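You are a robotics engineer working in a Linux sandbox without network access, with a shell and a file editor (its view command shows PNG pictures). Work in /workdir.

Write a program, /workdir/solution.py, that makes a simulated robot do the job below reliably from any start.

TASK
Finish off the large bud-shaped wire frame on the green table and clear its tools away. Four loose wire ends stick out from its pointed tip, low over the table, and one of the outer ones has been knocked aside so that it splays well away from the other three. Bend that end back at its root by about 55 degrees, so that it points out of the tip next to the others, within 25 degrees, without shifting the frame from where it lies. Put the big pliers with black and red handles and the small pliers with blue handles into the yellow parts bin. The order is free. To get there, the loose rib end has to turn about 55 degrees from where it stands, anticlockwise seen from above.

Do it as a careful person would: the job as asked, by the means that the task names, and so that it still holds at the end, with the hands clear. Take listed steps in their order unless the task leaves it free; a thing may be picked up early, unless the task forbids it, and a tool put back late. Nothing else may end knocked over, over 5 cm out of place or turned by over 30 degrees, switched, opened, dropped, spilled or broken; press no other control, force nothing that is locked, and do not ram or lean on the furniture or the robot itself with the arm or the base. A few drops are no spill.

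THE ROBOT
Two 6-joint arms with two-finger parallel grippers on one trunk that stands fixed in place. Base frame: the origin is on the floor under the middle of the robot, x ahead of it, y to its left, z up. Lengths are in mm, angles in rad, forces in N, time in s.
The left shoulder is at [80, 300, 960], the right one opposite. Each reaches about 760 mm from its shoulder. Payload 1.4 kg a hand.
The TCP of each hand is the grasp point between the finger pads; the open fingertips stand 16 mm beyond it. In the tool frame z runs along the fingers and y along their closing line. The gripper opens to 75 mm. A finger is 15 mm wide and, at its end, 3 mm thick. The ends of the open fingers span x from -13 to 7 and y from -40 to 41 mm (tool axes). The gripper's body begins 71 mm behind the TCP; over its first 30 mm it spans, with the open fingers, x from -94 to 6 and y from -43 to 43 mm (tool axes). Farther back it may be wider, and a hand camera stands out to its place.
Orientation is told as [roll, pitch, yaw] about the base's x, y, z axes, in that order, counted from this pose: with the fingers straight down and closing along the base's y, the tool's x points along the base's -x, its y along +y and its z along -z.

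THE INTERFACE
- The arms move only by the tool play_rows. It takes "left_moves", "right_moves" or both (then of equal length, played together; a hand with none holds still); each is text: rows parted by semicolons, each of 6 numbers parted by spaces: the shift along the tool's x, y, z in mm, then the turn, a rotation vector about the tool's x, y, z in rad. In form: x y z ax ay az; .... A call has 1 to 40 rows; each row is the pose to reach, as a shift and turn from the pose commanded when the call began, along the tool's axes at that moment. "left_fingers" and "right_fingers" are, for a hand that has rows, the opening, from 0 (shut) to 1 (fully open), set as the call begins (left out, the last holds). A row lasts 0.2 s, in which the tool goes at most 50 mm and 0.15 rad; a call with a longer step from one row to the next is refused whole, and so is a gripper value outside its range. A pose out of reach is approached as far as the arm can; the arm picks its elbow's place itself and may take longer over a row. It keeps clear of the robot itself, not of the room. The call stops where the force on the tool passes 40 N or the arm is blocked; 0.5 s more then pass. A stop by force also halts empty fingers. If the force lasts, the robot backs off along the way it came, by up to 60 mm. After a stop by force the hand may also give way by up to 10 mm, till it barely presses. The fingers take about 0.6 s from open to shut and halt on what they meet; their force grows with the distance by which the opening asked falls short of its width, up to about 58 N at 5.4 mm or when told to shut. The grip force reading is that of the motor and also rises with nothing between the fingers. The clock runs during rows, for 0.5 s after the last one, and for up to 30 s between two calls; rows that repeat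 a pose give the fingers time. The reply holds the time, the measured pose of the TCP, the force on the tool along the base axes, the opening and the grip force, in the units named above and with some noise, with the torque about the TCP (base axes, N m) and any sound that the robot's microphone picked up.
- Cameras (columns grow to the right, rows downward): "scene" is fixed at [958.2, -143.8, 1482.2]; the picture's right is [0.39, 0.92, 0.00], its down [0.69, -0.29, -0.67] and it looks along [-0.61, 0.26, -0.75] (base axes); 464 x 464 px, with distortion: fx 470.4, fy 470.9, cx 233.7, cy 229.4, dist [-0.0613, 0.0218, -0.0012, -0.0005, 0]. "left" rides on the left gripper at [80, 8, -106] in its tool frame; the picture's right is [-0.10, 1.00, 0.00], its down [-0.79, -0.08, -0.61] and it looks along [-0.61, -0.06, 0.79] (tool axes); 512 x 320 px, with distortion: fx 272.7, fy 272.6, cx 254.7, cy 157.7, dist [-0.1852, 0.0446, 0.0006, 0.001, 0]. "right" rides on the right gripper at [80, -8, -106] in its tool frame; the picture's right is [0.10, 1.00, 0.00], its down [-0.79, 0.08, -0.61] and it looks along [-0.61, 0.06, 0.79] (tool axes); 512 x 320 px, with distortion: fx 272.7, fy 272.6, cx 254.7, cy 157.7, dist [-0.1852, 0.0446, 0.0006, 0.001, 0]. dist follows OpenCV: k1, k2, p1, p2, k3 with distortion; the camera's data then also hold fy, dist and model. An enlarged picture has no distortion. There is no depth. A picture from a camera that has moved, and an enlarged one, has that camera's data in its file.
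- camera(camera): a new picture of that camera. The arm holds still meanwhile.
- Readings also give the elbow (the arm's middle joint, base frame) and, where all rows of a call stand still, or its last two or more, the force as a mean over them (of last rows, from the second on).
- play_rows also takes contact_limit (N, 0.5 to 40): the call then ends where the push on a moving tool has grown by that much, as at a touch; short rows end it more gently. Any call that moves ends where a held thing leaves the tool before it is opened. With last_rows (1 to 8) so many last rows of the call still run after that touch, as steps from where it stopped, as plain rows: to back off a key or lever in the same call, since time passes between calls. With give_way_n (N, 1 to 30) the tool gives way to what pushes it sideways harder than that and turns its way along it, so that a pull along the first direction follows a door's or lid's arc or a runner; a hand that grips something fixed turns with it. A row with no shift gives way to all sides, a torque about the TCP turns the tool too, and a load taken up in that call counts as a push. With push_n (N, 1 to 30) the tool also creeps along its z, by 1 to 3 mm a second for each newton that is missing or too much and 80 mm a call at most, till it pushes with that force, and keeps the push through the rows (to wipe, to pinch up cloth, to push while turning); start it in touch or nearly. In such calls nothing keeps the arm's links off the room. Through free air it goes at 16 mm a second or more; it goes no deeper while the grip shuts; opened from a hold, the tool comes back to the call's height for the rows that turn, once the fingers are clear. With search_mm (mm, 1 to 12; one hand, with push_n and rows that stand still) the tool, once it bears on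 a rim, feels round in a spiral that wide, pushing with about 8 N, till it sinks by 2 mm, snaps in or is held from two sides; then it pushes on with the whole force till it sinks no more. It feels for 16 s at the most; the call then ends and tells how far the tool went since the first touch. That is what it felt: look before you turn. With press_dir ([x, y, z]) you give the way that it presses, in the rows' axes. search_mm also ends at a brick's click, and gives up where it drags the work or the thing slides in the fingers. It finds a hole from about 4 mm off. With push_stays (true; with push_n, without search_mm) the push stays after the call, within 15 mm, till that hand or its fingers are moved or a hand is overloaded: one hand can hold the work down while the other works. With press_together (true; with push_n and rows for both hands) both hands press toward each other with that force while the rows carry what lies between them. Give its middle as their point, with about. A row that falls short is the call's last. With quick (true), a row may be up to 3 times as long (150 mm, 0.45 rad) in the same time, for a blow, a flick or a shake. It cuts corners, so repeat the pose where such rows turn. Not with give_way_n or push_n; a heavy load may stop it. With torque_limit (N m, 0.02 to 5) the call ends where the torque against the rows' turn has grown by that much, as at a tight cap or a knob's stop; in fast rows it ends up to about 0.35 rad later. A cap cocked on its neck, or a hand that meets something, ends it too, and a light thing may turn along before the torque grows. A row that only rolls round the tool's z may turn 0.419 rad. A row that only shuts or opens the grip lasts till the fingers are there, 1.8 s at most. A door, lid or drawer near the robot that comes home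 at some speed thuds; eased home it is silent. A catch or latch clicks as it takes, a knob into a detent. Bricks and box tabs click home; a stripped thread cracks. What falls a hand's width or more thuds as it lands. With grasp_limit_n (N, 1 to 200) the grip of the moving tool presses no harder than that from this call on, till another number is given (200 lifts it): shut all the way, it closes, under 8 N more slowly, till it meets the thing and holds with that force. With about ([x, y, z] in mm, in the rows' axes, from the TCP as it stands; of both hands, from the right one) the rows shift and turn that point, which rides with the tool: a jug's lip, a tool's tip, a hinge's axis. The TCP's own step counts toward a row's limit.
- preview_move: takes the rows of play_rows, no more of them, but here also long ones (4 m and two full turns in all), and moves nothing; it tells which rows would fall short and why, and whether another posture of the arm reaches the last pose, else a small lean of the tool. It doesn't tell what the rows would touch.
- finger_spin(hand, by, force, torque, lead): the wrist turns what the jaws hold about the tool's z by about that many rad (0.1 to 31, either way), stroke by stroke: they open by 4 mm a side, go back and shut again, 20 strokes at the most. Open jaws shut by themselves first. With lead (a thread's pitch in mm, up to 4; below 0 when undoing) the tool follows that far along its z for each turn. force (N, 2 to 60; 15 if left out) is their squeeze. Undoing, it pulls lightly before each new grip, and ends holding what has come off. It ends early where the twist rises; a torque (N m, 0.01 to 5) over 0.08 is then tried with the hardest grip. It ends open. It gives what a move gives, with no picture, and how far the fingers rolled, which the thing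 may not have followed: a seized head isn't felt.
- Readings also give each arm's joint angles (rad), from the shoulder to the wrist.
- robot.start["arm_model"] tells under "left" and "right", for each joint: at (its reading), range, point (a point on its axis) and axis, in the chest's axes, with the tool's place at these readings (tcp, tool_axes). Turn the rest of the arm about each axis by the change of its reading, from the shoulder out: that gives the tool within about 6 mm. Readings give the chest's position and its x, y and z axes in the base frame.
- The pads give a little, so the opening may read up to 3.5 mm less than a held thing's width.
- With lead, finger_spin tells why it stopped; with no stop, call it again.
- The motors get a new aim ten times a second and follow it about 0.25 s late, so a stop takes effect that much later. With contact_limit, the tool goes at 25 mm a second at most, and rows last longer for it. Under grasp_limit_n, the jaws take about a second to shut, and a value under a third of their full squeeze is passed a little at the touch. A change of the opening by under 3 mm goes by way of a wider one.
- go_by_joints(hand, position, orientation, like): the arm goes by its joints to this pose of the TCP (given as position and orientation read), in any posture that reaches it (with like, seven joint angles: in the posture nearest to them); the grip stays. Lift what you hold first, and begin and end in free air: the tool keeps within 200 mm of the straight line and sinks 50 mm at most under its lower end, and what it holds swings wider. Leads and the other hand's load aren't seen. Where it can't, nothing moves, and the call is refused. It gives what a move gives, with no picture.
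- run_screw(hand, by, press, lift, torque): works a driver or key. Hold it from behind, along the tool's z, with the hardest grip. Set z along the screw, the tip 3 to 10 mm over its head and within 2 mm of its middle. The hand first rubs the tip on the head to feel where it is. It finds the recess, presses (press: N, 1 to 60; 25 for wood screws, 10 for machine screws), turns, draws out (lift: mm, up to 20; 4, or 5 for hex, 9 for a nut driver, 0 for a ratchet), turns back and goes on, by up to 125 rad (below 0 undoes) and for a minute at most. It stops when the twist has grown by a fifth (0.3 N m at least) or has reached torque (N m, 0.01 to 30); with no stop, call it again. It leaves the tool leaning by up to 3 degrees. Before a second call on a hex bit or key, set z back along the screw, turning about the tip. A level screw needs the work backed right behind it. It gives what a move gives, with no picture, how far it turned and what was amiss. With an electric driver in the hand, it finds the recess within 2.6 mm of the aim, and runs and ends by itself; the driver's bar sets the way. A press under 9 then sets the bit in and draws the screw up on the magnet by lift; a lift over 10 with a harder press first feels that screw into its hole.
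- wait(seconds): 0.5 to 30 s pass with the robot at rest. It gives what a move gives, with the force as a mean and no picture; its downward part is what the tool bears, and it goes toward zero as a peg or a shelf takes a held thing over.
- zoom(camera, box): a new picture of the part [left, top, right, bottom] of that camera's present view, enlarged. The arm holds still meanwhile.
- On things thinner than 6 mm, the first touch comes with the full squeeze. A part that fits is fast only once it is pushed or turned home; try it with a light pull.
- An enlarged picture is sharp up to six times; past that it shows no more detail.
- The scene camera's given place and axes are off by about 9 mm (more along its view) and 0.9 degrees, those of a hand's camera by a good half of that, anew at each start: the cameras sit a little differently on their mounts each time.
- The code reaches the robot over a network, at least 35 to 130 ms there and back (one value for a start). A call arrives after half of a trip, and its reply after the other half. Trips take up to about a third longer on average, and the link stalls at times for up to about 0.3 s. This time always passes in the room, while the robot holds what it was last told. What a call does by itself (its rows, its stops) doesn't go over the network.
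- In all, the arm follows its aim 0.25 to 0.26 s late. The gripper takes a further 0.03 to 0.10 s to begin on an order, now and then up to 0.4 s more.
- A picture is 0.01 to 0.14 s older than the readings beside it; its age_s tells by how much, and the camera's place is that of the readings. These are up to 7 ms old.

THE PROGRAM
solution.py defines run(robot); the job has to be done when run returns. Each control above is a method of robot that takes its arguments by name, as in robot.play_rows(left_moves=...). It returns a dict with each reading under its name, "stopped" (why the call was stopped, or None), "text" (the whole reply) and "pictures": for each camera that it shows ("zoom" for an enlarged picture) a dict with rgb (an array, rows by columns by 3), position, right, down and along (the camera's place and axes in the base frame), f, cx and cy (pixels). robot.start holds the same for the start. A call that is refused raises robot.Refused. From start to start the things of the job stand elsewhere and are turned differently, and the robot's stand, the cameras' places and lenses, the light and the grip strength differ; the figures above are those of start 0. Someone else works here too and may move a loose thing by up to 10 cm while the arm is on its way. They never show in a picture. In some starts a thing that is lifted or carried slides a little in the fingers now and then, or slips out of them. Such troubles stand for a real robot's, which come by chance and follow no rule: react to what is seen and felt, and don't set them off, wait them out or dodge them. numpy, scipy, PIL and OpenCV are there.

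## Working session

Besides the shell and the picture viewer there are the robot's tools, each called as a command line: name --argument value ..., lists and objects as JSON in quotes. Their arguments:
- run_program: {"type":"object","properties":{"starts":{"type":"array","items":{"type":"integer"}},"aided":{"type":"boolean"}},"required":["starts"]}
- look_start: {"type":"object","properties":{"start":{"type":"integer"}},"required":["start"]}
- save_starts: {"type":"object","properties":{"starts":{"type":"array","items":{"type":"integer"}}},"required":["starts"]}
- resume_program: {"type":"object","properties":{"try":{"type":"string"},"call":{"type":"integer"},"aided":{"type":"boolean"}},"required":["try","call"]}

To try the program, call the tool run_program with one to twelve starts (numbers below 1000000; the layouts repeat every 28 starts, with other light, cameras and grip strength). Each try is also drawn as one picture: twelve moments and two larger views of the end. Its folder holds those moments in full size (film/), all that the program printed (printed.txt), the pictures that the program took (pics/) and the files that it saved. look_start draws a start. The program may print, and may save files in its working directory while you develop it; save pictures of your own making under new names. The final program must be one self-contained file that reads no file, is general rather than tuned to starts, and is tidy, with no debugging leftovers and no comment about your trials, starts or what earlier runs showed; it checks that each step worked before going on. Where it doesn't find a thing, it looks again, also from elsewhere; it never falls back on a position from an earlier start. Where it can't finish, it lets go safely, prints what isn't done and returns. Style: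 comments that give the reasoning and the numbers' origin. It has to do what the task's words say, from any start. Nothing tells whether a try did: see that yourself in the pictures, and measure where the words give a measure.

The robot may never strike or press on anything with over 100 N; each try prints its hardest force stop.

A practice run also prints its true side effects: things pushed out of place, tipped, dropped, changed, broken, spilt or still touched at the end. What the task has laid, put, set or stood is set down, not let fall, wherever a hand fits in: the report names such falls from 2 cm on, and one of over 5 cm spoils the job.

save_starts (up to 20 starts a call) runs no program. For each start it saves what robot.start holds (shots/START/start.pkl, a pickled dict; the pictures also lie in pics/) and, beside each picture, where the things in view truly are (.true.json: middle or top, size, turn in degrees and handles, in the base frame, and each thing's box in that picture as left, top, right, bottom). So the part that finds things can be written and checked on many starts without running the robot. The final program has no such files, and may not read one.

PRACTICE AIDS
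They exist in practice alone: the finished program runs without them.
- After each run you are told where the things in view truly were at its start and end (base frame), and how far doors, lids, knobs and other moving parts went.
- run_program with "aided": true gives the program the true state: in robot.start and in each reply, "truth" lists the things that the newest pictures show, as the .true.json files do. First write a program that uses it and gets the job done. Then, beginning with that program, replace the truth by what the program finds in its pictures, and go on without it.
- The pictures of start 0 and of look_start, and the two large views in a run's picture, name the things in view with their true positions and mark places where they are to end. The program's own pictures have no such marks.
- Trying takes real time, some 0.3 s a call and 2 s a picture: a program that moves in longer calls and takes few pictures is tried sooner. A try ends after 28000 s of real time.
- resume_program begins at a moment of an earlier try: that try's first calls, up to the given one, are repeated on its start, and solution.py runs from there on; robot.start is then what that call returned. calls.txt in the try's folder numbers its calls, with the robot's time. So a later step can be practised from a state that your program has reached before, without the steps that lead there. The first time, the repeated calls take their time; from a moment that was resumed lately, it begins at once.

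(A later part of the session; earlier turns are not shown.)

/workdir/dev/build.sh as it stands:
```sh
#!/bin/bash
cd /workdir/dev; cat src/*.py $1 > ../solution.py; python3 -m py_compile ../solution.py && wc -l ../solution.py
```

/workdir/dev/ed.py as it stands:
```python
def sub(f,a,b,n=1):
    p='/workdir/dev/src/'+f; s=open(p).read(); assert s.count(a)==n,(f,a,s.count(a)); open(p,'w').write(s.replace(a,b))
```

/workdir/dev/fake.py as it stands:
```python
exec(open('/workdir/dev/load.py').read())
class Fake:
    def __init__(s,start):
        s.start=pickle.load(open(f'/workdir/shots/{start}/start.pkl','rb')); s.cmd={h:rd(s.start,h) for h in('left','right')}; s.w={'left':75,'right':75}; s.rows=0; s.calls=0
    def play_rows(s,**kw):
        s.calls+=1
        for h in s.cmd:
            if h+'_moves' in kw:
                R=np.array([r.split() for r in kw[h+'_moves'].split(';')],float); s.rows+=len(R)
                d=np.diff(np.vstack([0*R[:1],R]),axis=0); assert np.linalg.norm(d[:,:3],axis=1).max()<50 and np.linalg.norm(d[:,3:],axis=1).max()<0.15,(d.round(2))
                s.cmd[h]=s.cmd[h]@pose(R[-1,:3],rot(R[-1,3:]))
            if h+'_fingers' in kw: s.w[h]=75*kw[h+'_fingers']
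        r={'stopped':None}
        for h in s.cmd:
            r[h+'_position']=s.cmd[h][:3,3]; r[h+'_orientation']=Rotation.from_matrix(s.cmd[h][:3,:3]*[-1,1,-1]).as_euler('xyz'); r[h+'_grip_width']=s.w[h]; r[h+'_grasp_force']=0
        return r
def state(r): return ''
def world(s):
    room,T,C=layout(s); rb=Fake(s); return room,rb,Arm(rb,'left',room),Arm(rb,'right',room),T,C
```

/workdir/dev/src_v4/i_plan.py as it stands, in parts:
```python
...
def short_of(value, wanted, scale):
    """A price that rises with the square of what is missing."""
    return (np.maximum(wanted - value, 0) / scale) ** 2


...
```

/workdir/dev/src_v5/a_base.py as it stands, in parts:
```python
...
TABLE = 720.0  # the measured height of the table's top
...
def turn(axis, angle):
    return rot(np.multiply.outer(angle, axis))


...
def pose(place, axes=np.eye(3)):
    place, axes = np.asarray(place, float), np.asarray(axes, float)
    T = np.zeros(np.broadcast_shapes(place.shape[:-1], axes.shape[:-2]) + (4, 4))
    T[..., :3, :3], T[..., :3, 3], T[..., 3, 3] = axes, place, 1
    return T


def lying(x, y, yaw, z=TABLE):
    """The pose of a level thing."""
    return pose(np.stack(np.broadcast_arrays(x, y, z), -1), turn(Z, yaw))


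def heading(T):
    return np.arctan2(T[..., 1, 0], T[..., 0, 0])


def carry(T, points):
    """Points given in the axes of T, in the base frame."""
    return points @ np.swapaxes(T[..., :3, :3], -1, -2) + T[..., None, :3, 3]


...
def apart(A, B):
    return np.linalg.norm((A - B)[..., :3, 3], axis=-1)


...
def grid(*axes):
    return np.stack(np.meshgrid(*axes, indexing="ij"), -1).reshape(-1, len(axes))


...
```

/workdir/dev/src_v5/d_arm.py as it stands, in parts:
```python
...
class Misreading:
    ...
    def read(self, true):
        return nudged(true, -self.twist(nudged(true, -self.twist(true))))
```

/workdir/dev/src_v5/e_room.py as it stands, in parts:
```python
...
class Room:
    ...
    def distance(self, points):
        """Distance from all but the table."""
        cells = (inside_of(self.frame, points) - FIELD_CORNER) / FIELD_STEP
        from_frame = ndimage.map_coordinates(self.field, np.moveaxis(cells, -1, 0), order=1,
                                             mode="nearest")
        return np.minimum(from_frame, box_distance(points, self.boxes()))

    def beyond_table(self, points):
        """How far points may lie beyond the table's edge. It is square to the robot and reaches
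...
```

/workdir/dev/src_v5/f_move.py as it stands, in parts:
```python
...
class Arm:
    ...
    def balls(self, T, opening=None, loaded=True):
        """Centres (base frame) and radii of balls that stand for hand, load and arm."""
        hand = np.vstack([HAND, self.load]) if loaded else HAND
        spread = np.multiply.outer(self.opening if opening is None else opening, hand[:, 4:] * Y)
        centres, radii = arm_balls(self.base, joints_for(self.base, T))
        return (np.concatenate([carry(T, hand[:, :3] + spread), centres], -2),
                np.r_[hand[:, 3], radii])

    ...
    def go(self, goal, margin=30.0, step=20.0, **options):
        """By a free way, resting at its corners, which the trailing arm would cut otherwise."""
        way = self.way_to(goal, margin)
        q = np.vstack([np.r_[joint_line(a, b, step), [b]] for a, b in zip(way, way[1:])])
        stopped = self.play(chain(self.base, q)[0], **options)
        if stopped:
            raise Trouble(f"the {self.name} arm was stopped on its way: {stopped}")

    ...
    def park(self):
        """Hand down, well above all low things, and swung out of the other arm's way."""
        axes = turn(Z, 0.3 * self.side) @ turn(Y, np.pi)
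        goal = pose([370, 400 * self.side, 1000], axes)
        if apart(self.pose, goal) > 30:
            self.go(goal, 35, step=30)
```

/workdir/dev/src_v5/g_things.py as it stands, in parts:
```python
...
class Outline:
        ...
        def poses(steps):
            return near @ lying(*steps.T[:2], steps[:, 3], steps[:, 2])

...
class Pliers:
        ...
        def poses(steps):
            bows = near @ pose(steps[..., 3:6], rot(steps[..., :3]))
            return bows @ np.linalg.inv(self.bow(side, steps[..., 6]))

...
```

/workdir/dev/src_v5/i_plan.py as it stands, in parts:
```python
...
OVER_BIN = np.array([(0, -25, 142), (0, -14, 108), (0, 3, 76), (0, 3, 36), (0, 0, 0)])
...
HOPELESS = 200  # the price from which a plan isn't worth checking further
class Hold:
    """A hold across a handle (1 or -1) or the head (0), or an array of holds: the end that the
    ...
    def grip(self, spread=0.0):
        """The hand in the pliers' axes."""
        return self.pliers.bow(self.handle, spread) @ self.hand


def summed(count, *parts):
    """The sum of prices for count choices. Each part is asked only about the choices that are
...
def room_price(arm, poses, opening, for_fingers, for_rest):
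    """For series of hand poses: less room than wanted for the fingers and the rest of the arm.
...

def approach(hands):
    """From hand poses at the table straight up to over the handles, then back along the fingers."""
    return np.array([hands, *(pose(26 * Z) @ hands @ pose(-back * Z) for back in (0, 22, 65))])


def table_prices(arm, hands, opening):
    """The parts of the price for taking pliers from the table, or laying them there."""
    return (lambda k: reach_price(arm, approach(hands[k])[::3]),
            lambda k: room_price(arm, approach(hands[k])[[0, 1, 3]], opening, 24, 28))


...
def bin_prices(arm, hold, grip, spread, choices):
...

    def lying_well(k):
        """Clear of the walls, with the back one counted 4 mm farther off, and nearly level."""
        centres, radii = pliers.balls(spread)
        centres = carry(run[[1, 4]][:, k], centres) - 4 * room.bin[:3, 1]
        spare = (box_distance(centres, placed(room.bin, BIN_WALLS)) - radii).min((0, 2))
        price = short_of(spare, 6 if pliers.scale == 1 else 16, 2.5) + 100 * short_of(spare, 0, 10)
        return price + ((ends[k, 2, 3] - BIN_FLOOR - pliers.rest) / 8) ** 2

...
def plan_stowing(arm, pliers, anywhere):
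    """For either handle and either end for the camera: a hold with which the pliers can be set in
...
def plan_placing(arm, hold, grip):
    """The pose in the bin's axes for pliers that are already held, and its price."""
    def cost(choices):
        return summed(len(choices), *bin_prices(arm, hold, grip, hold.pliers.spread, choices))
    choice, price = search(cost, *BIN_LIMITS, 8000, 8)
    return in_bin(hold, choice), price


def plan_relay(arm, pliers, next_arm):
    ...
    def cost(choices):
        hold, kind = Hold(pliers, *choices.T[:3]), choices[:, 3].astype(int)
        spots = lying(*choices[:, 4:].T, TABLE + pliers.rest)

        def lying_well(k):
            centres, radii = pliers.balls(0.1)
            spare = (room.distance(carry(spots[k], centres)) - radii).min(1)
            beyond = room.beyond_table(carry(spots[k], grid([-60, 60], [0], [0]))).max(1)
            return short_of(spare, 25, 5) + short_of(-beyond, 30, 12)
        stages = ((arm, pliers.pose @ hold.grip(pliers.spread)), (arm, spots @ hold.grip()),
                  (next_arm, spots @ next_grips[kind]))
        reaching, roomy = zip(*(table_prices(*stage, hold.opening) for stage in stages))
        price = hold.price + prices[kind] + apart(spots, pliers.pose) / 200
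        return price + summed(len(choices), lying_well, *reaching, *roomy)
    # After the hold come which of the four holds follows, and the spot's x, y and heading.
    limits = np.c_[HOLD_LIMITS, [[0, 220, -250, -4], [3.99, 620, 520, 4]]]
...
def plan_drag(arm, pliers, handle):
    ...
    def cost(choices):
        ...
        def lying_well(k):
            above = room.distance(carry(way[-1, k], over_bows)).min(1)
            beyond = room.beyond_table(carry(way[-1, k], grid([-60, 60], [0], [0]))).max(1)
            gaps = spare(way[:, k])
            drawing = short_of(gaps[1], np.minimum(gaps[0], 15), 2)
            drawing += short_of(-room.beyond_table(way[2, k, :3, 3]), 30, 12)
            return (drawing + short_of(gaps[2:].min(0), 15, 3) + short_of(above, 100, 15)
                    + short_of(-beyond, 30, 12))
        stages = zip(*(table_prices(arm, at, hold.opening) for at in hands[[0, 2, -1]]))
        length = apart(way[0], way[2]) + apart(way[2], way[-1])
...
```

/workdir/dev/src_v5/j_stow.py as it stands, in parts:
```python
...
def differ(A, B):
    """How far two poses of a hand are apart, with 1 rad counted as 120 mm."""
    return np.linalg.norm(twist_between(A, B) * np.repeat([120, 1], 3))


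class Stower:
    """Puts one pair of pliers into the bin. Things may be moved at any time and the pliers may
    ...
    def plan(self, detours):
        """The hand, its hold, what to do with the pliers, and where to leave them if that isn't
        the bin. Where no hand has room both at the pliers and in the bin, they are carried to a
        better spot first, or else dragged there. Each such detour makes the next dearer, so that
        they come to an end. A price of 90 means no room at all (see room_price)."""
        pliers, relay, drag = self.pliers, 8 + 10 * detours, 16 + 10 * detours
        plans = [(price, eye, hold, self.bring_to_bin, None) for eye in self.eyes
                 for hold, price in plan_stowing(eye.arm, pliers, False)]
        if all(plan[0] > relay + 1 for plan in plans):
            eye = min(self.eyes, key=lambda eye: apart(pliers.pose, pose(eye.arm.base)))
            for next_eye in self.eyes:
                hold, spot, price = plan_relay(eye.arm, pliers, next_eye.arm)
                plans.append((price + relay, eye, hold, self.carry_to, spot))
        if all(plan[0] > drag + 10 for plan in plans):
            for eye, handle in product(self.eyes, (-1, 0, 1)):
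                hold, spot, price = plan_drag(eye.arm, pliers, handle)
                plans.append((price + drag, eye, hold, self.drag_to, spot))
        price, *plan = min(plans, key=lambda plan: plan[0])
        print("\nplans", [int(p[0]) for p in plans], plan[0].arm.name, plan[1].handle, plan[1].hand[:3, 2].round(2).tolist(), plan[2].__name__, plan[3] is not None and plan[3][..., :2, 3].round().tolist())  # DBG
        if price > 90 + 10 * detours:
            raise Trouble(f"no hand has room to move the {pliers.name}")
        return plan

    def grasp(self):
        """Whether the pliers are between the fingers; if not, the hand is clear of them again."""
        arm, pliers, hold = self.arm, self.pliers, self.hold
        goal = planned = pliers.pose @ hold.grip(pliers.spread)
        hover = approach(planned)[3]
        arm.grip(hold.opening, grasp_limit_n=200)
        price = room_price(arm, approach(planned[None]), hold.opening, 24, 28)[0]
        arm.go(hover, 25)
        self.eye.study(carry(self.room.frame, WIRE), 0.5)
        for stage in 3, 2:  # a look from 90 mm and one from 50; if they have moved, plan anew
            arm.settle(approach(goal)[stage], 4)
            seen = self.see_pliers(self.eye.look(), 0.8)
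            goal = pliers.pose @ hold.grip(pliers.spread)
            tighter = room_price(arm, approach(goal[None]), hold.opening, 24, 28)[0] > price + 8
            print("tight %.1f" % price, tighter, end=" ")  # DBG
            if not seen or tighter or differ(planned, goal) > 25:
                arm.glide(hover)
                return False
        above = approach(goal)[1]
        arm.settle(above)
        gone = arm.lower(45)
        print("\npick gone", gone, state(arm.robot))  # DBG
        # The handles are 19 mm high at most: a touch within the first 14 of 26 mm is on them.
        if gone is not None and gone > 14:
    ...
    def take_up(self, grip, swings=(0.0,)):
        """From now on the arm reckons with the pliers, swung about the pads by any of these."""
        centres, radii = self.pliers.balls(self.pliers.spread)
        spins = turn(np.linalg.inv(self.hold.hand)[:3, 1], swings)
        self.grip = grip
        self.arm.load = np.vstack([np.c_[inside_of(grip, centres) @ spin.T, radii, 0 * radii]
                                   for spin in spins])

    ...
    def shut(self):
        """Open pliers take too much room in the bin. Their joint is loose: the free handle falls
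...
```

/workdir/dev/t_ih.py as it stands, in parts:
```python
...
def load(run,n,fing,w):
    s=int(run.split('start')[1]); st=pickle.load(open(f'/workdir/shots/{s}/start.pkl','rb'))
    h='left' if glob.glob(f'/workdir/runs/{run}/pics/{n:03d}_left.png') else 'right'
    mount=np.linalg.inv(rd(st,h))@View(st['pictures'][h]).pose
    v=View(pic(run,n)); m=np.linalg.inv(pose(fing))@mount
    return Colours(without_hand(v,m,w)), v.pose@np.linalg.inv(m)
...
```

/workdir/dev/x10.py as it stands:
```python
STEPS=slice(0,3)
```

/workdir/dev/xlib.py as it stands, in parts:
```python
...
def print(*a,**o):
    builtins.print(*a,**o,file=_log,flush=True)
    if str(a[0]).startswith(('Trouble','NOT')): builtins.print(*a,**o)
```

```bash
cd /workdir/dev; python3 - <<'E'
from ed import sub
sub('i_plan.py','''def approach(hands):''','''def room_to_rise(room, pliers, lies):
    """How near to anything the pliers come as they rise by 50 mm from each of these poses. It may
    be much less than where they lie, as the frame bulges out over its foot."""
    centres, radii = pliers.balls(pliers.spread)
    rising = pose(np.outer([0, 25, 50], Z))[:, None] @ lies
    return (room.distance(carry(rising, centres)) - radii).min((0, 2))


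def lift_price(room, pliers):
    """For lifting the pliers from where they are. Their place is known to about 5 mm."""
    return min(short_of(room_to_rise(room, pliers, pliers.pose[None])[0], 15, 2), HOPELESS)


def approach(hands):''')
sub('i_plan.py','''            centres, radii = pliers.balls(0.1)
            spare = (room.distance(carry(spots[k], centres)) - radii).min(1)
            beyond = room.beyond_table(carry(spots[k], grid([-60, 60], [0], [0]))).max(1)
            return short_of(spare, 25, 5) + short_of(-beyond, 30, 12)
        stages''','''            return spot_price(room, pliers, spots[k])
        stages''')
sub('i_plan.py','''        def lying_well(k):
            return spot_price(room, pliers, spots[k])
        stages = ((arm, pliers.pose @ hold.grip(pliers.spread)), (arm, spots @ hold.grip()),
                  (next_arm, spots @ next_grips[kind]))
        reaching, roomy = zip(*(table_prices(*stage, hold.opening) for stage in stages))
        price = hold.price + prices[kind] + apart(spots, pliers.pose) / 200
        return price + summed(len(choices), lying_well, *reaching, *roomy)''','''        stages = ((arm, pliers.pose @ hold.grip(pliers.spread)), (arm, spots @ hold.grip()),
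                  (next_arm, spots @ next_grips[kind]))
        reaching, roomy = zip(*(table_prices(*stage, hold.opening) for stage in stages))
        price = hold.price + prices[kind] + apart(spots, pliers.pose) / 200
        return price + summed(len(choices), lambda k: spot_price(room, pliers, spots[k]),
                              *reaching, *roomy)''')
sub('i_plan.py','''        spots = lying(*choices[:, 4:].T, TABLE + pliers.rest)

        stages''','''        spots = lying(*choices[:, 4:].T, TABLE + pliers.rest)
        stages''')
sub('i_plan.py','''def approach(hands):''','''def spot_price(room, pliers, spots):
    """For leaving the pliers at these poses: close to other things, or to the table's edge."""
    beyond = room.beyond_table(carry(spots, grid([-60, 60], [0], [0]))).max(1)
    return short_of(room_to_rise(room, pliers, spots), 28, 5) + short_of(-beyond, 30, 12)


def approach(hands):''')
sub('i_plan.py','''            beyond = room.beyond_table(carry(way[-1, k], grid([-60, 60], [0], [0]))).max(1)
            gaps''','''            gaps''')
sub('i_plan.py','''                    + short_of(-beyond, 30, 12))
        stages = zip''','''                    + spot_price(room, pliers, way[-1, k]))
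        stages = zip''')
sub('j_stow.py','''        plans = [(price, eye, hold, self.bring_to_bin, None) for eye in self.eyes
                 for hold, price in plan_stowing(eye.arm, pliers, False)]''','''        lift = lift_price(self.room, pliers)
        plans = [(price + lift, eye, hold, self.bring_to_bin, None) for eye in self.eyes
                 for hold, price in plan_stowing(eye.arm, pliers, False)]''')
sub('j_stow.py','''plans.append((price + relay, eye''','''plans.append((price + lift + relay, eye''')
sub('j_stow.py','''        price = room_price(arm, approach(planned[None]), hold.opening, 24, 28)[0]
        arm.go(hover, 25)''','''        price = self.tightness(planned)
        arm.go(hover, 25)''')
sub('j_stow.py','''            tighter = room_price(arm, approach(goal[None]), hold.opening, 24, 28)[0] > price + 8
            print("tight %.1f" % price, tighter, end=" ")  # DBG
            if not seen or tighter or differ(planned, goal) > 25:''','''            print("tight %.1f %.1f" % (price, self.tightness(goal)), end=" ")  # DBG
            if not seen or self.tightness(goal) > price + 8 or differ(planned, goal) > 25:''')
sub('j_stow.py','''    def grasp(self):''','''    def tightness(self, goal):
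        """The price of the room that hand and pliers have, with the hand at goal."""
        for_hand = room_price(self.arm, approach(goal[None]), self.hold.opening, 24, 28)[0]
        return for_hand + min(lift_price(self.room, self.pliers), 40)

    def grasp(self):''')
E
sed -n '/^def plan_relay/,$p' src/i_plan.py
cat > t_rand.py <<'E'
exec(open('/workdir/dev/fake.py').read())
# pliers moved by up to 10 cm towards the frame etc: what plan comes out
class E_:
    def __init__(s,arm): s.arm=arm; s.room=arm.room
rng=np.random.default_rng(int(sys.argv[1]))
_p=print
def case(s,k,P):
    room,rb,L,R,T,C=world(s); p=room.pliers[k]; room.target=p
    if k==1: room.pliers[0].pose=None
    p.pose=P(p,room)
    if p.pose is None: return
    t0=time.time(); st=Stower([E_(L),E_(R)],p)
    _p('\n== %d %s'%(s,p.name),p.pose[:2,3].round(),'%.0f'%np.degrees(heading(p.pose)),'rise %.0f'%room_to_rise(room,p,p.pose[None])[0],end='')
    for d in range(4):
        try: eye,hold,act,spot=st.plan(d)
        except Trouble as t: _p(t); break
        if spot is None: break
        p.pose=spot if spot.ndim==2 else spot[-1]
        _p('   -> rise %.0f'%room_to_rise(room,p,p.pose[None])[0],end='')
    _p('   %.0fs'%(time.time()-t0),flush=True)
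if sys.argv[1]=='0':
    case(0,0,lambda p,r:lying(455,164,np.radians(-19),729.5)@pose([0,12.5,0]))
def rnd(p,room):
    c,r=p.balls(p.spread)
    for _ in range(300):
        a=rng.uniform(0,6.3); d=rng.uniform(40,100)
        T=lying(*(p.pose[:2,3]+d*np.array([np.cos(a),np.sin(a)])),heading(p.pose)+rng.uniform(-1,1),720+p.rest)
        if (room.distance(carry(T,c))-r).min()>-2 and room_to_rise(room,p,T[None])[0]<8 and room.beyond_table(T[:3,3])<-10: return T
for _ in range(int(sys.argv[2])): case(int(rng.integers(28)),int(rng.random()<0.3),rnd)
E
(OMP_NUM_THREADS=1 timeout 560 python3 t_rand.py 0 12 > /tmp/r0.txt 2>&1 &); OMP_NUM_THREADS=1 timeout 560 python3 t_rand.py 1 12 > /tmp/r1.txt 2>&1; sleep 5; cat /tmp/r0.txt /tmp/r1.txt | grep -v '^$' | cut -c1-220
```

```text
def plan_relay(arm, pliers, next_arm):
    """A hold, and a free spot on the table from which next_arm can take the pliers to the bin; and
    the price of it all."""
    room = arm.room
    holds, prices = zip(*plan_stowing(next_arm, pliers, True))
    next_grips, prices = np.array([hold.grip() for hold in holds]), np.array(prices)

    def cost(choices):
        hold, kind = Hold(pliers, *choices.T[:3]), choices[:, 3].astype(int)
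        spots = lying(*choices[:, 4:].T, TABLE + pliers.rest)
        stages = ((arm, pliers.pose @ hold.grip(pliers.spread)), (arm, spots @ hold.grip()),
                  (next_arm, spots @ next_grips[kind]))
        reaching, roomy = zip(*(table_prices(*stage, hold.opening) for stage in stages))
        price = hold.price + prices[kind] + apart(spots, pliers.pose) / 200
        return price + summed(len(choices), lambda k: spot_price(room, pliers, spots[k]),
                              *reaching, *roomy)
    # After the hold come which of the four holds follows, and the spot's x, y and heading.
    limits = np.c_[HOLD_LIMITS, [[0, 220, -250, -4], [3.99, 620, 520, 4]]]
    choice, price = search(cost, *limits, 40000, 10)
    return Hold(pliers, *choice[:3]), lying(*choice[4:], TABLE + pliers.rest), price


def plan_drag(arm, pliers, handle):
    """For pliers that lie too close to something: a hold on that handle or the head, two spots to
    drag them to, and the price. The first is straight along them, which draws them out from among
    wires; at the second an upright hand is to have 100 mm of room over the bows."""
    room, (centres, radii) = arm.room, pliers.balls(pliers.spread)
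    over_bows = grid([-36 * pliers.scale], [0], [40, 100, 160])

    def spare(poses):
        return (room.distance(carry(poses, centres)) - radii).min(-1)

    def ways(choices):
        drawn = pliers.pose @ pose(np.multiply.outer(np.outer([0, 0.5, 1], choices[:, 4]), X))
        twists = np.multiply.outer([0.15, 0.4, 0.7, 1], choices[:, 5:] @ np.eye(6)[2:5])
        return np.r_[drawn, nudged(drawn[-1], twists)]

    def cost(choices):
        hold, way = Hold(pliers, handle, *choices.T[:4]), ways(choices)
        hands = way @ hold.grip(pliers.spread)

        def lying_well(k):
            above = room.distance(carry(way[-1, k], over_bows)).min(1)
            gaps = spare(way[:, k])
            drawing = short_of(gaps[1], np.minimum(gaps[0], 15), 2)
            drawing += short_of(-room.beyond_table(way[2, k, :3, 3]), 30, 12)
            return (drawing + short_of(gaps[2:].min(0), 15, 3) + short_of(above, 100, 15)
                    + spot_price(room, pliers, way[-1, k]))
        stages = zip(*(table_prices(arm, at, hold.opening) for at in hands[[0, 2, -1]]))
        length = apart(way[0], way[2]) + apart(way[2], way[-1])
        price = hold.price + np.abs(choices[:, 5]) + length / 100
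        return price + summed(len(choices), lying_well, *sum(stages, ()))
    along = (-45, 10) if handle else (98, 98)  # the head is widest 98 mm from the bows
    # After the hold come how far they are drawn, and their turn and shift from there.
    limits = np.c_[[0, 1], [-0.7, 0.7], [-0.45, 0.45], along,
                   [-70, 70], [-0.6, 0.6], [-150, 150], [-150, 150]]
    choice, price = search(cost, *limits, 20000, 12)
    return Hold(pliers, handle, *choice[:4]), ways(choice[None])[[2, -1], 0], price
== 0 big [459. 176.] -19 rise -45
plans [203, 1486, 204, 1460, 1261, 1261, 1261, 1261, 212, 217, 18, 197, 19, 22, 212, 26] left -1 [0.23, 0.01, -0.97] drag_to [[422.0, 188.0], [449.0, 266.0]]
   -> rise 29
plans [2, 1172, 0, 1242, 1061, 1060, 1061, 1061] left 1.0 [0.24, 0.0, -0.97] bring_to_bin False
   87s
== 17 big [486. 150.] -69 rise -2
plans [143, 1085, 177, 186, 1132, 1132, 1132, 1132, 83, 90, 18, 172, 18, 23, 439, 75] left -1 [0.41, 0.07, -0.91] drag_to [[475.0, 180.0], [428.0, 165.0]]
   -> rise 28
plans [0, 200, 2, 107, 111, 1020, 1061, 1061] left -1.0 [0.32, 0.0, -0.95] bring_to_bin False
   92s
== 23 blue [454. 345.] -37 rise 2
plans [45, 1079, 45, 1050, 1106, 1106, 1106, 1106, 54, 67, 20, 35, 19, 1281, 1281, 1281] left 1 [0.12, 0.01, -0.99] drag_to [[472.0, 332.0], [395.0, 268.0]]
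   -> rise 36
plans [0, 25, 1, 24, 1061, 1061, 1061, 1061] left -1.0 [0.15, 0.0, -0.99] bring_to_bin False
   75s
== 2 big [490. 150.] -67 rise 8
plans [156, 1038, 241, 230, 1074, 1074, 1074, 1074, 128, 131, 20, 222, 25, 25, 171, 428] left -1 [0.54, -0.08, -0.84] drag_to [[483.0, 165.0], [423.0, 223.0]]
   -> rise 50
plans [14, 104, 98, 106, 1061, 1061, 1061, 1061] left -1.0 [0.09, 0.0, -1.0] bring_to_bin False
   80s
== 10 big [423. 182.] -168 rise 0
plans [1196, 93, 1181, 202, 1146, 1114, 1147, 254, 68, 69, 31, 30, 39, 33, 30, 68] left 0 [-0.19, 0.06, -0.98] drag_to [[423.0, 182.0], [408.0, 142.0]]
   -> rise 26
plans [11, 39, 14, 141, 1272, 2, 1283, 105] right -1.0 [-0.43, 0.0, -0.9] bring_to_bin False
   80s
== 10 blue [551. 276.] 128 rise -6
plans [1150, 212, 1147, 206, 1166, 1166, 1166, 1166, 202, 201, 47, 29, 39, 1287, 1287, 1287] left 0 [-0.49, -0.18, -0.85] drag_to [[551.0, 276.0], [401.0, 190.0]]
   -> rise 62
plans [12, 19, 9, 8, 22, 1070, 1, 1097] right 1.0 [0.33, 0.0, -0.94] bring_to_bin False
   73s
== 13 big [349. 230.] -122 rise 2
plans [48, 48, 149, 148, 1328, 147, 1338, 249, 58, 61, 22, 21, 22, 21, 29, 45] left 0 [-0.02, 0.22, -0.98] drag_to [[319.0, 182.0], [283.0, 156.0]]
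   -> rise 27
plans [0, 13, 2, 40, 1168, 2, 1159, 5] left -1.0 [0.14, 0.0, -0.99] bring_to_bin False
   108s
== 14 big [344.  77.] 126 rise 1
plans [1247, 51, 1272, 98, 46, 50, 47, 141, 55, 67, 30, 28, 31, 31, 30, 30] left 0 [-0.08, -0.02, -1.0] drag_to [[336.0, 89.0], [382.0, 168.0]]
   -> rise 67
plans [111, 21, 7, 2, 80, 1048, 2, 1078] right 1.0 [0.17, 0.0, -0.99] bring_to_bin False
   107s
== 12 big [363. 205.] -106 rise 5
plans [73, 128, 42, 124, 1254, 31, 1246, 34, 43, 38, 16, 16, 16, 17, 17, 18] left -1 [-0.01, -0.0, -1.0] drag_to [[360.0, 195.0], [373.0, 182.0]]
   -> rise 28
plans [47, 101, 21, 108, 1215, 2, 1206, 3] right -1.0 [-0.45, 0.0, -0.89] bring_to_bin False
   112s
== 4 big [340. 115.] -126 rise 6
plans [22, 35, 119, 125, 1310, 37, 1325, 122, 30, 35] left -1.0 [-0.01, 0.0, -1.0] bring_to_bin False
   33s
== 2 big [502. 211.] -62 rise -17
plans [402, 1208, 353, 405, 1261, 1261, 1261, 1261, 307, 320, 19, 465, 22, 128, 486, 1278] left -1 [0.55, 0.05, -0.83] drag_to [[501.0, 213.0], [426.0, 225.0]]
   -> rise 41
plans [15, 105, 98, 107, 1061, 1061, 1061, 1061] left -1.0 [0.09, 0.0, -1.0] bring_to_bin False
   82s
== 27 big [367. 125.] -145 rise -7
plans [232, 225, 235, 235, 1319, 242, 1330, 252, 143, 253, 24, 20, 32, 26, 23, 36] left 0 [-0.13, 0.15, -0.98] drag_to [[375.0, 131.0], [367.0, 281.0]]
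   -> rise 59
plans [0, 2, 5, 6, 1272, 1061, 1265, 1061] left -1.0 [-0.07, 0.0, -1.0] bring_to_bin False
   103s
```

```bash
cd /workdir/dev; cat x13.py; cat lg.sh; sed -n 1,50p ../runs/040_start1008/calls.txt | tr '\n' ';'; git -C /workdir status 2>/dev/null | head -3; grep -n "room_to_rise\|lift_price\|spot_price" src/*.py
```

```text
STEPS=slice(0,1)
_run=run
def run(robot):
    robot.start['pictures']={n:robot.camera(camera=n)['pictures'][n] for n in('left','right','scene')}
    _run(robot)
#!/bin/bash
# compact log
sed -E 's/  low ([-0-9.]+) \[[^]]*\] None/ L\1/g; s/reg [0-9.]+ \[[^]]*\] //g; s/np.float64\(([-0-9.]+)\)/\1/g; s/chi [0-9]+ //g; s/([0-9]\.[0-9])[0-9]{6,}/\1/g; s/ +/ /g; s/, /,/g' /workdir/runs/$1/log.txt | grep -v '^ *$' | cut -c1-${2:-260}
1 1.8 s camera;2 3.5 s zoom;3 18.8 s play_rows;4 19.9 s wait;5 19.9 s zoom;6 22.4 s play_rows;7 22.4 s zoom;8 24.0 s play_rows;9 24.1 s zoom;10 28.1 s play_rows;11 29.2 s wait;12 29.2 s zoom;13 33.5 s play_rows;14 35.6 s play_rows;15 36.6 s wait;16 36.7 s zoom;17 39.0 s play_rows;18 39.1 s zoom;19 40.5 s play_rows;20 40.6 s zoom;21 44.4 s play_rows;22 45.5 s wait;23 45.5 s zoom;24 49.7 s play_rows;25 52.0 s play_rows;26 53.1 s wait;27 53.2 s zoom;28 54.4 s wait;29 54.4 s camera;30 59.6 s play_rows;31 61.7 s play_rows;32 62.7 s wait;33 62.8 s zoom;34 64.0 s wait;35 64.2 s camera;36 75.3 s play_rows;37 79.9 s play_rows;38 81.0 s wait;39 81.0 s zoom;40 82.3 s play_rows;41 83.4 s wait;42 83.5 s camera;43 86.6 s play_rows;44 87.6 s wait;45 87.7 s camera;46 93.5 s play_rows;47 94.5 s wait;48 94.6 s camera;49 107.1 s play_rows;50 110.7 s play_rows;src/i_plan.py:66:def room_to_rise(room, pliers, lies):
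src/i_plan.py:74:def lift_price(room, pliers):
src/i_plan.py:76:    return min(short_of(room_to_rise(room, pliers, pliers.pose[None])[0], 15, 2), HOPELESS)
src/i_plan.py:79:def spot_price(room, pliers, spots):
src/i_plan.py:82:    return short_of(room_to_rise(room, pliers, spots), 28, 5) + short_of(-beyond, 30, 12)
src/i_plan.py:171:        return price + summed(len(choices), lambda k: spot_price(room, pliers, spots[k]),
src/i_plan.py:204:                    + spot_price(room, pliers, way[-1, k]))
src/j_stow.py:72:        lift = lift_price(self.room, pliers)
src/j_stow.py:93:        return for_hand + min(lift_price(self.room, self.pliers), 40)
```

```bash
cd /workdir/dev; ./build.sh "xlib.py x10.py x13.py"
```

```text
2322 ../solution.py
```

resume_program --try "040_start1008" --call 47 --aided true

```text
start 1008: the program ran to its end; ended at 595 s after 207 calls; force stops 2, the hardest at 43 N; side effects: none; picture: runs/044_start1008/film.png
truly, at the start (base frame, mm): combination pliers middle [385.0, 214.0, 728.0], turned -71.0 degrees; scrap tray top [395.0, -140.0, 724.0], turned -180.0 degrees; small blue pliers middle [426.0, 388.0, 727.0], turned -159.0 degrees; parts bin middle [395.0, -140.0, 782.0], turned -180.0 degrees; loose rib end tip middle [717.0, -167.0, 777.0], turned to -0.0 degrees (shut 0.0, open 178.0); pliers handle middle [404.0, 236.0, 728.0], turned to 1.0 degrees (shut 0.0, open 32.0); loose rib end middle middle [709.0, -125.0, 771.0], turned to -0.0 degrees (shut 0.0, open 178.0); loose rib end tip middle [742.0, -142.0, 760.0], turned to -0.0 degrees (shut 0.0, open 178.0); red lamp cord middle [148.0, -549.0, 1093.0]; pliers handle middle [444.0, 368.0, 726.0], turned to 6.0 degrees (shut 0.0, open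 32.0)
truly, at the end (base frame, mm): loose rib end middle [662.0, -64.0, 760.0], turned to 55.0 degrees (shut 0.0, open 178.0); combination pliers middle [358.0, -147.0, 732.0], turned -90.0 degrees; scrap tray top [395.0, -140.0, 724.0], turned -180.0 degrees; small blue pliers middle [426.0, 388.0, 727.0], turned -159.0 degrees; thick wooden mandrel middle [485.0, 480.0, 780.0], turned -180.0 degrees; pliers handle middle [444.0, 368.0, 726.0], turned to 6.0 degrees (shut 0.0, open 32.0); red lamp cord middle [148.0, -549.0, 1093.0]; parts bin middle [395.0, -140.0, 782.0], turned -180.0 degrees; pliers handle middle [382.0, -132.0, 732.0], turned to 0.0 degrees (shut 0.0, open 32.0); small started wire frame middle [615.0, 600.0, 770.0], turned 180.0 degrees
truly, parts that move: loose rib end tip turns from 0 (shut) to 178 (open) degrees: -0 at the start, -0 to -0 on the way, -0 at the end; pliers handle turns from 0 (shut) to 32 (open) degrees: 1 at the start, 1 to 1 on the way, 1 at the end; loose rib end middle turns from 0 (shut) to 178 (open) degrees: -0 at the start, -0 to -0 on the way, -0 at the end; loose rib end tip turns from 0 (shut) to 178 (open) degrees: -0 at the start, -0 to -0 on the way, -0 at the end; pliers handle turns from 0 (shut) to 32 (open) degrees: 6 at the start, 6 to 6 on the way, 6 at the end; pliers handle turns from 0 (shut) to 32 (open) degrees: 1 at the start, -0 to 21.9 on the way, 0 at the end; short hooked wire end middle turns from 0 (shut) to 178 (open) degrees: 0 at the start, 0 to 0 on the way, 0 at the end; short hooked wire end tip turns from 0 (shut) to 178 (open) degrees: -0 at the start, -0 to -0 on the way, -0 at the end
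```

```bash
cd /workdir; dev/lg.sh 044_start1008 330
```

```text
scene share 0.38
bin 0.053 0.091 True [ 392. -138. 720.] -180 mandrel 0.035 [484. 472.] 
survey [675. 84.] [([392.0,-138.0],-180),([484.0,472.0],-32),([459.0,171.0],-17),([429.0,372.0],-162)]
fingers [6.4 3.9 5.9] 0.58
fingers [ 3.2 2.5 -2.9] 0.76
bin 0.075 0.175 True [ 393. -137. 720.] 179 
see [1.63] spread 0.06 [455. 168. 720.] -15 mandrel 0.087 [476. 468.] 
plans [205,1466,205,1472,1240,303,1261,1261,213,221,19,455,19,21,460,26] left 1 [0.25,0.0,-0.97] drag_to [[422.0,177.0],[444.0,262.0]]
see [1.39] spread 0.00 [455. 170. 729.] -17 mandrel 0.465 [ 674. -472.] tight 40.0 40.0 
see [1.26] spread 0.00 [454. 169. 729.] -16 tight 40.0 40.0 L8.3 L7.9 L7.7 L3.0 eased 0.4 [0.1 0.5 2.6]
pick gone 26.8 {'comb': (456,178,728,-16,0),'smal': (429,378,727,-159,0),'part': (395,-140,782,-180,0)}
width 15.8 58.1 28.3
 g [-14 3 -2] g [-16 5 -5] g [-11 7 -5] g [-8 9 -5] g [-4 7 -4] g [-1 6 -4] g [ 0 -2 -4] g [ 2 3 -3] g [ 0 6 -3] g [-2 9 -5] L0.7 L0.5 eased 0.8 [-4.2 -0.4 8.2]
dragged {'comb': (449,246,729,9,1),'smal': (429,378,727,-159,0),'part': (395,-140,782,-180,0)}
see [0.89,0.9] spread 0.11 [446. 238. 727.] 6 
see [1.71] spread 0.13 [455. 240. 716.] 6 mandrel 0.093 [467. 455.] 
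plans [109,1247,89,1355,1149,1157,1149,1149,107,117,28,91,27,29,1288,33] left 1 [0.04,-0.02,-1.0] drag_to [[455.0,240.0],[443.0,263.0]]
see [1.37] spread 0.10 [450. 242. 728.] 6 mandrel 0.054 [483. 472.] tight 40.0 40.0 
see [1.05,1.05] spread 0.09 [449. 242. 729.] 6 mandrel 0.038 [484. 477.] tight 40.0 40.0 L8.3 L7.8 L7.8 L3.2 L0.6 eased 0.8 [-1.3 -0.1 3.1]
pick gone 27.7 {'': (0.0,675,-71,756),'comb': (449,246,728,9,0),'smal': (429,378,727,-159,0),'part': (395,-140,782,-180,0)}
width 16.3 58.3 27.7
 g [ 5 -2 -10] g [ 1 0 -9] g [-4 3 -8] g [-7 6 -7] L2.7 low -5.7 [-1.1 0.4 1.5] stopped in row 2 (left hand): the force on the tool passed its limit at 43 N (the readings are from after the stop); the commanded pose is now the measured one
dragged {'': (0.0,675,-71,756),'comb': (439,255,729,13,1),'smal': (429,378,727,-159,0),'part': (395,-140,782,-180,0)}
see [1.17,0.93] spread 0.16 [440. 253. 727.] 9 mandrel 0.051 [489. 485.] 
plans [3,1138,0,1262,1061,1080,1061,1061] left 1.0 [0.2,0.0,-0.98] bring_to_bin False
see [1.51] spread 0.17 [441. 251. 727.] 9 mandrel 0.068 [482. 472.] tight 0.0 0.0 
see [1.2] spread 0.17 [440. 249. 726.] 8 mandrel 0.052 [483. 476.] tight 0.0 1.3 L6.5 L7.0 L7.8 L3.0 L0.5 eased 0.7 [-1.1 0.2 4.1]
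pick gone 24.7 {'': (0.0,675,-71,756),'comb': (439,255,728,13,0),'smal': (429,378,727,-159,0),'part': (395,-140,782,-180,0)}
width 15.8 58.1 24.5
in hand [0.72,0.72,0.58,0.63] spread 0.15 [-0.5 2.8 -1.2 -0.2 0. -1.5] 15.8 {'': (0.0,675,-71,756),'comb': (430,256,772,13,1),'smal': (429,378,727,-159,0),'part': (395,-140,782,-180,0)}
placing 0.0 [31. 5. 14.] lean -2
WAY 50 
in hand [1.05,1.06,0.84,0.63] spread 0.39 [ 8.6 4.6 1.1 -1.8 1.6 -1.4] 15.7 {'': (0.0,675,-71,756),'comb': (354,-107,859,-75,10),'smal': (429,378,727,-159,0),'part': (395,-140,782,-180,0)}
bin 0.013 [ 396. -148. 725.] hover [ -0.5 9.1 -8.5 12.2 -16.5 4.3] believed [ 35.5 -32. 144.3]
placing 98.3 [19. 10. 31.] lean -2
MOVED large wire frame (681.0,84.0,870.0,180.0) (682.0,92.0,870.0,178.0) 437.2 ['stow','bring_to_bin','lay_down','go']
 L5.0 L8.2 L7.5 L4.2 L0.5 eased 0.8 [-2.9 -0.4 6.3]
laid {'': (0.0,670,-63,756),'comb': (443,231,728,34,0),'smal': (429,378,727,-159,0),'part': (395,-140,782,-180,0)}
see [1.57] spread 0.51 [438. 234. 728.] 20 mandrel 0.057 [492. 483.] 
plans [101,106,1,1244,111,1204,1062,1062] left 1.0 [0.25,0.0,-0.97] bring_to_bin False
see [1.49] spread 0.48 [438. 234. 727.] 20 mandrel 0.048 [473. 462.] tight 0.9 0.6 
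see [1.13,1.13] spread 0.47 [438. 234. 727.] 20 mandrel 0.039 [497. 490.] tight 0.9 0.1 L7.5 L7.6 L8.1 L2.5 eased 0.5 [-0.2 -0.8 1.4]
pick gone 25.7 {'': (0.0,670,-63,756),'comb': (443,231,728,34,0),'smal': (429,378,727,-159,0),'part': (395,-140,782,-180,0)}
width 15.9 57.7 25.8
in hand [0.69,0.7,0.52,0.64] spread 0.49 [ 1.3 2. 1.1 -0.5 0.9 -2.1] 15.9 {'': (0.0,670,-63,756),'comb': (431,234,772,35,1),'smal': (429,378,727,-159,0),'part': (395,-140,782,-180,0)}
placing 17.6 [29. 12. 26.] lean -2
WAY 50 
in hand [1.01,0.98,0.4,0.68] spread 0.01 [0.4 1. 2.4 0.7 1.2 1.6] 15.9 {'': (0.0,670,-63,756),'comb': (380,-126,889,-98,9),'smal': (429,378,727,-159,0),'part': (395,-140,782,-180,0)}
bin 0.011 [ 397. -149. 725.] hover [ 1.1 0.9 12.3 -22.4 5. -3.9] believed [ 17.9 -14.1 170.5]
placing 0.0 [26. 4. 14.] lean -2
in hand [1.02,0.96,0.44,0.65] spread 0.00 [ 1.9 1.5 1.8 -0.7 1.5 3.3] 15.9 {'': (0.0,670,-63,756),'comb': (374,-121,877,-91,3),'smal': (429,378,727,-159,0),'part': (395,-140,782,-180,0)}
bin 0.011 [ 395. -148. 726.] hover [-0.4 1.5 1.2 -2.9 -0.7 -1.2] believed [ 23.6 -20.7 159.3]
 d [-2 1 -4] d [1 0 5] d [0 3 3] d [0 2 1] d [0 1 2] d [ 2 -1 5] d [0 0 1] L10.1 L9.3 L10.0 L2.1 eased 0.8 [ 0.3 0.2 -2.1]
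above the floor [ 0.1 -3.3 4.7] {'': (0.0,670,-63,756),'comb': (370,-147,732,-90,1),'smal': (429,378,727,-159,0),'part': (395,-140,782,-180,0)}
see [1.54,1.82] spread 0.04 [ 366. -160. 734.] -89 
```

```bash
cd /workdir/dev; cat t_mv.py; cat > t_way.py <<'E'
exec(open('/workdir/dev/fake.py').read())
class E_:
    def __init__(s,arm): s.arm=arm; s.room=arm.room
import builtins
def print(*a,**k):
    if a and a[0]=='WAY': builtins.print('[WAY',*a[1:],end='] ')
_p=builtins.print
def put(rb,arm,T):
    rb.cmd[arm.name]=T; arm.reply=rb.play_rows()
import os
cache='/tmp/plans.pkl'
for s in map(int,sys.argv[1:]):
    room,rb,L,R,T,C=world(s); L.park(); R.park()
    for p in room.pliers:
        room.target=p; st=Stower([E_(L),E_(R)],p); _p('\n%2d %s'%(s,p.name),end=' ')
        f='/tmp/plan_%d_%s.pkl'%(s,p.name)
        if not os.path.exists(f):
            for d in range(3):
                eye,hold,act,spot=st.plan(d)
                if spot is None: break
                p.pose=spot if spot.ndim==2 else spot[-1]
            st.hold=hold; end,pr=plan_placing(eye.arm,hold,hold.grip(0.05))
            pickle.dump((eye.arm.name,p.pose,hold.__dict__|{'pliers':None},end),open(f,'wb'))
        name,p.pose,hd,end=pickle.load(open(f,'rb')); hold=Hold.__new__(Hold); hold.__dict__=hd|{'pliers':p}
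        arm=st.arm=L if name=='left' else R; st.hold=hold; _p(name,end=' ')
        for sh in 0,1:
            p.spread=0.05+0.15*sh
            put(rb,arm,approach(p.pose@hold.grip(p.spread))[2]); arm.opening=0; st.take_up(hold.grip(p.spread)); t0=time.time()
            try:
                if sh: _p('| shut',end=' '); st.shut(); _p(p.spread<0.1,end=' ')
                arm.go(room.bin@pose(OVER_BIN[0])@end@hold.grip(0.05),25); _p('ok %.0fs'%(time.time()-t0),end=' ')
            except Trouble as t: _p(t,end=' ')
        p.spread=0.4; st.take_up(hold.grip(p.spread)); _p('| over bin',end=' ')
        try: st.shut(); _p(p.spread<0.1,end=' ')
        except Trouble as t: _p(t,end=' ')
        arm.load=arm.load[:0]; arm.opening=75; put(rb,arm,pose([370,400*arm.side,1000],turn(Z,0.3*arm.side)@turn(Y,np.pi))); p.pose=None; sys.stdout.flush()
E
(OMP_NUM_THREADS=1 timeout 570 python3 t_way.py 0 1 2 3 4 5 6 7 8 9 10 11 12 13 > /tmp/r0.txt 2>&1 &); OMP_NUM_THREADS=1 timeout 570 python3 t_way.py 14 15 16 17 18 19 20 21 22 23 24 25 26 27 > /tmp/r1.txt 2>&1; sleep 3; cat /tmp/r0.txt /tmp/r1.txt | grep -v '^$' | cut -c1-220
```

```text
exec(open('/workdir/dev/fake.py').read())
seed=int(sys.argv[1]); G=np.random.default_rng(seed); n=0
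while n<int(sys.argv[2]):
    s=int(G.integers(28)); room,rb,L,R,T,C=world(s)
    if room.bin is None or any(p.pose is None for p in room.pliers): continue
    k=int(G.integers(2)); p=room.pliers[k]; room.target=p
    if k: room.pliers[0].pose=None
    a=G.uniform(0,7); p.pose=nudged(p.pose,np.r_[0,0,G.uniform(-1,1),G.uniform(60,100)*np.r_[np.cos(a),np.sin(a)],0]); p.spread=G.choice([0.05,0.05,0.3])
    c,r=p.balls(p.spread)
    if (room.distance(carry(p.pose,c))-r).min()<2 or p.pose[0,3]<C[0]-330: continue
    n+=1; t0=time.time(); rel=inside_of(room.frame,p.pose[:3,3])[:2].round()
    best=min(pr for arm in(L,R) for h,pr in plan_stowing(arm,p,False)); o='%2d %-4s %s %4.0f direct %.0f'%(s,p.name,rel,np.degrees(heading(p.pose)),best)
    if best>9:
        rl=min(plan_relay(L,p,arm)[2] for arm in(L,R)); o+=' relay %.0f'%rl
        if min(best,rl+8)>20:
            for LEAN in(0.01,0.45):
                o+=' | drag '+' '.join('%.0f'%plan_drag(L,p,h)[2] for h in(-1,1,0))
            o+=' R '+' '.join('%.0f'%plan_drag(R,p,h)[2] for h in(-1,1,0))
    print(o,'%.0fs'%(time.time()-t0),flush=True)
 0 big left ok 5s | shut True [WAY 50] ok 12s | over bin True 
 0 blue left ok 7s | shut True ok 2s | over bin True 
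 1 big right ok 4s | shut True ok 2s | over bin True 
 1 blue right ok 0s | shut True ok 1s | over bin True 
 2 big right ok 3s | shut True ok 4s | over bin True 
 2 blue left [WAY 100] ok 15s | shut True ok 9s | over bin True 
 3 big right ok 2s | shut True ok 1s | over bin False 
 3 blue left ok 7s | shut True [WAY 50] ok 14s | over bin True 
 4 big left ok 1s | shut True ok 2s | over bin True 
 4 blue left [WAY 50] ok 12s | shut True ok 1s | over bin True 
 5 big left [WAY 50] ok 9s | shut True [WAY 50] ok 12s | over bin True 
 5 blue left ok 3s | shut True [WAY 50] ok 12s | over bin True 
 6 big left ok 1s | shut True ok 5s | over bin True 
 6 blue left ok 1s | shut True ok 1s | over bin True 
 7 big left ok 1s | shut True ok 7s | over bin True 
 7 blue left ok 6s | shut True ok 3s | over bin True 
 8 big left ok 2s | shut True ok 2s | over bin True 
 8 blue left ok 3s | shut True [WAY 50] ok 10s | over bin True 
 9 big left [WAY 100] ok 17s | shut True [WAY 50] ok 12s | over bin True 
14 big left ok 1s | shut True ok 1s | over bin True 
14 blue left ok 6s | shut True [WAY 50] ok 13s | over bin True 
15 big left ok 0s | shut True ok 3s | over bin True 
15 blue left ok 4s | shut True ok 1s | over bin True 
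16 big right [WAY 50] ok 10s | shut False [WAY 50] ok 8s | over bin True 
16 blue left [WAY 50] ok 9s | shut True [WAY 50] ok 10s | over bin True 
17 big left ok 2s | shut True ok 6s | over bin True 
17 blue left ok 2s | shut True ok 2s | over bin True 
18 big left ok 1s | shut True [WAY 50] ok 10s | over bin True 
18 blue left ok 4s | shut True ok 3s | over bin True 
19 big left ok 6s | shut True [WAY 50] ok 12s | over bin True 
19 blue left [WAY 50] ok 11s | shut True ok 6s | over bin True 
20 big right ok 1s | shut True ok 1s | over bin True 
20 blue left [WAY 50] ok 13s | shut True [WAY 100] ok 19s | over bin True 
21 big left ok 1s | shut True [WAY 50] ok 9s | over bin True 
21 blue left [WAY 100] ok 15s | shut True [WAY 200] ok 20s | over bin True 
22 big left [WAY 50] ok 11s | shut True [WAY 50] ok 13s | over bin True 
22 blue left ok 7s | shut True ok 4s | over bin True 
23 big left ok 0s | shut True ok 7s | over bin True 
23 blue left [WAY 50] ok 10s | shut True ok 2s | over bin True 
24 big left [WAY 50] ok 8s | shut True [WAY 50] ok 9s | over bin True 
24 blue left ok 2s | shut True ok 6s | over bin True 
```

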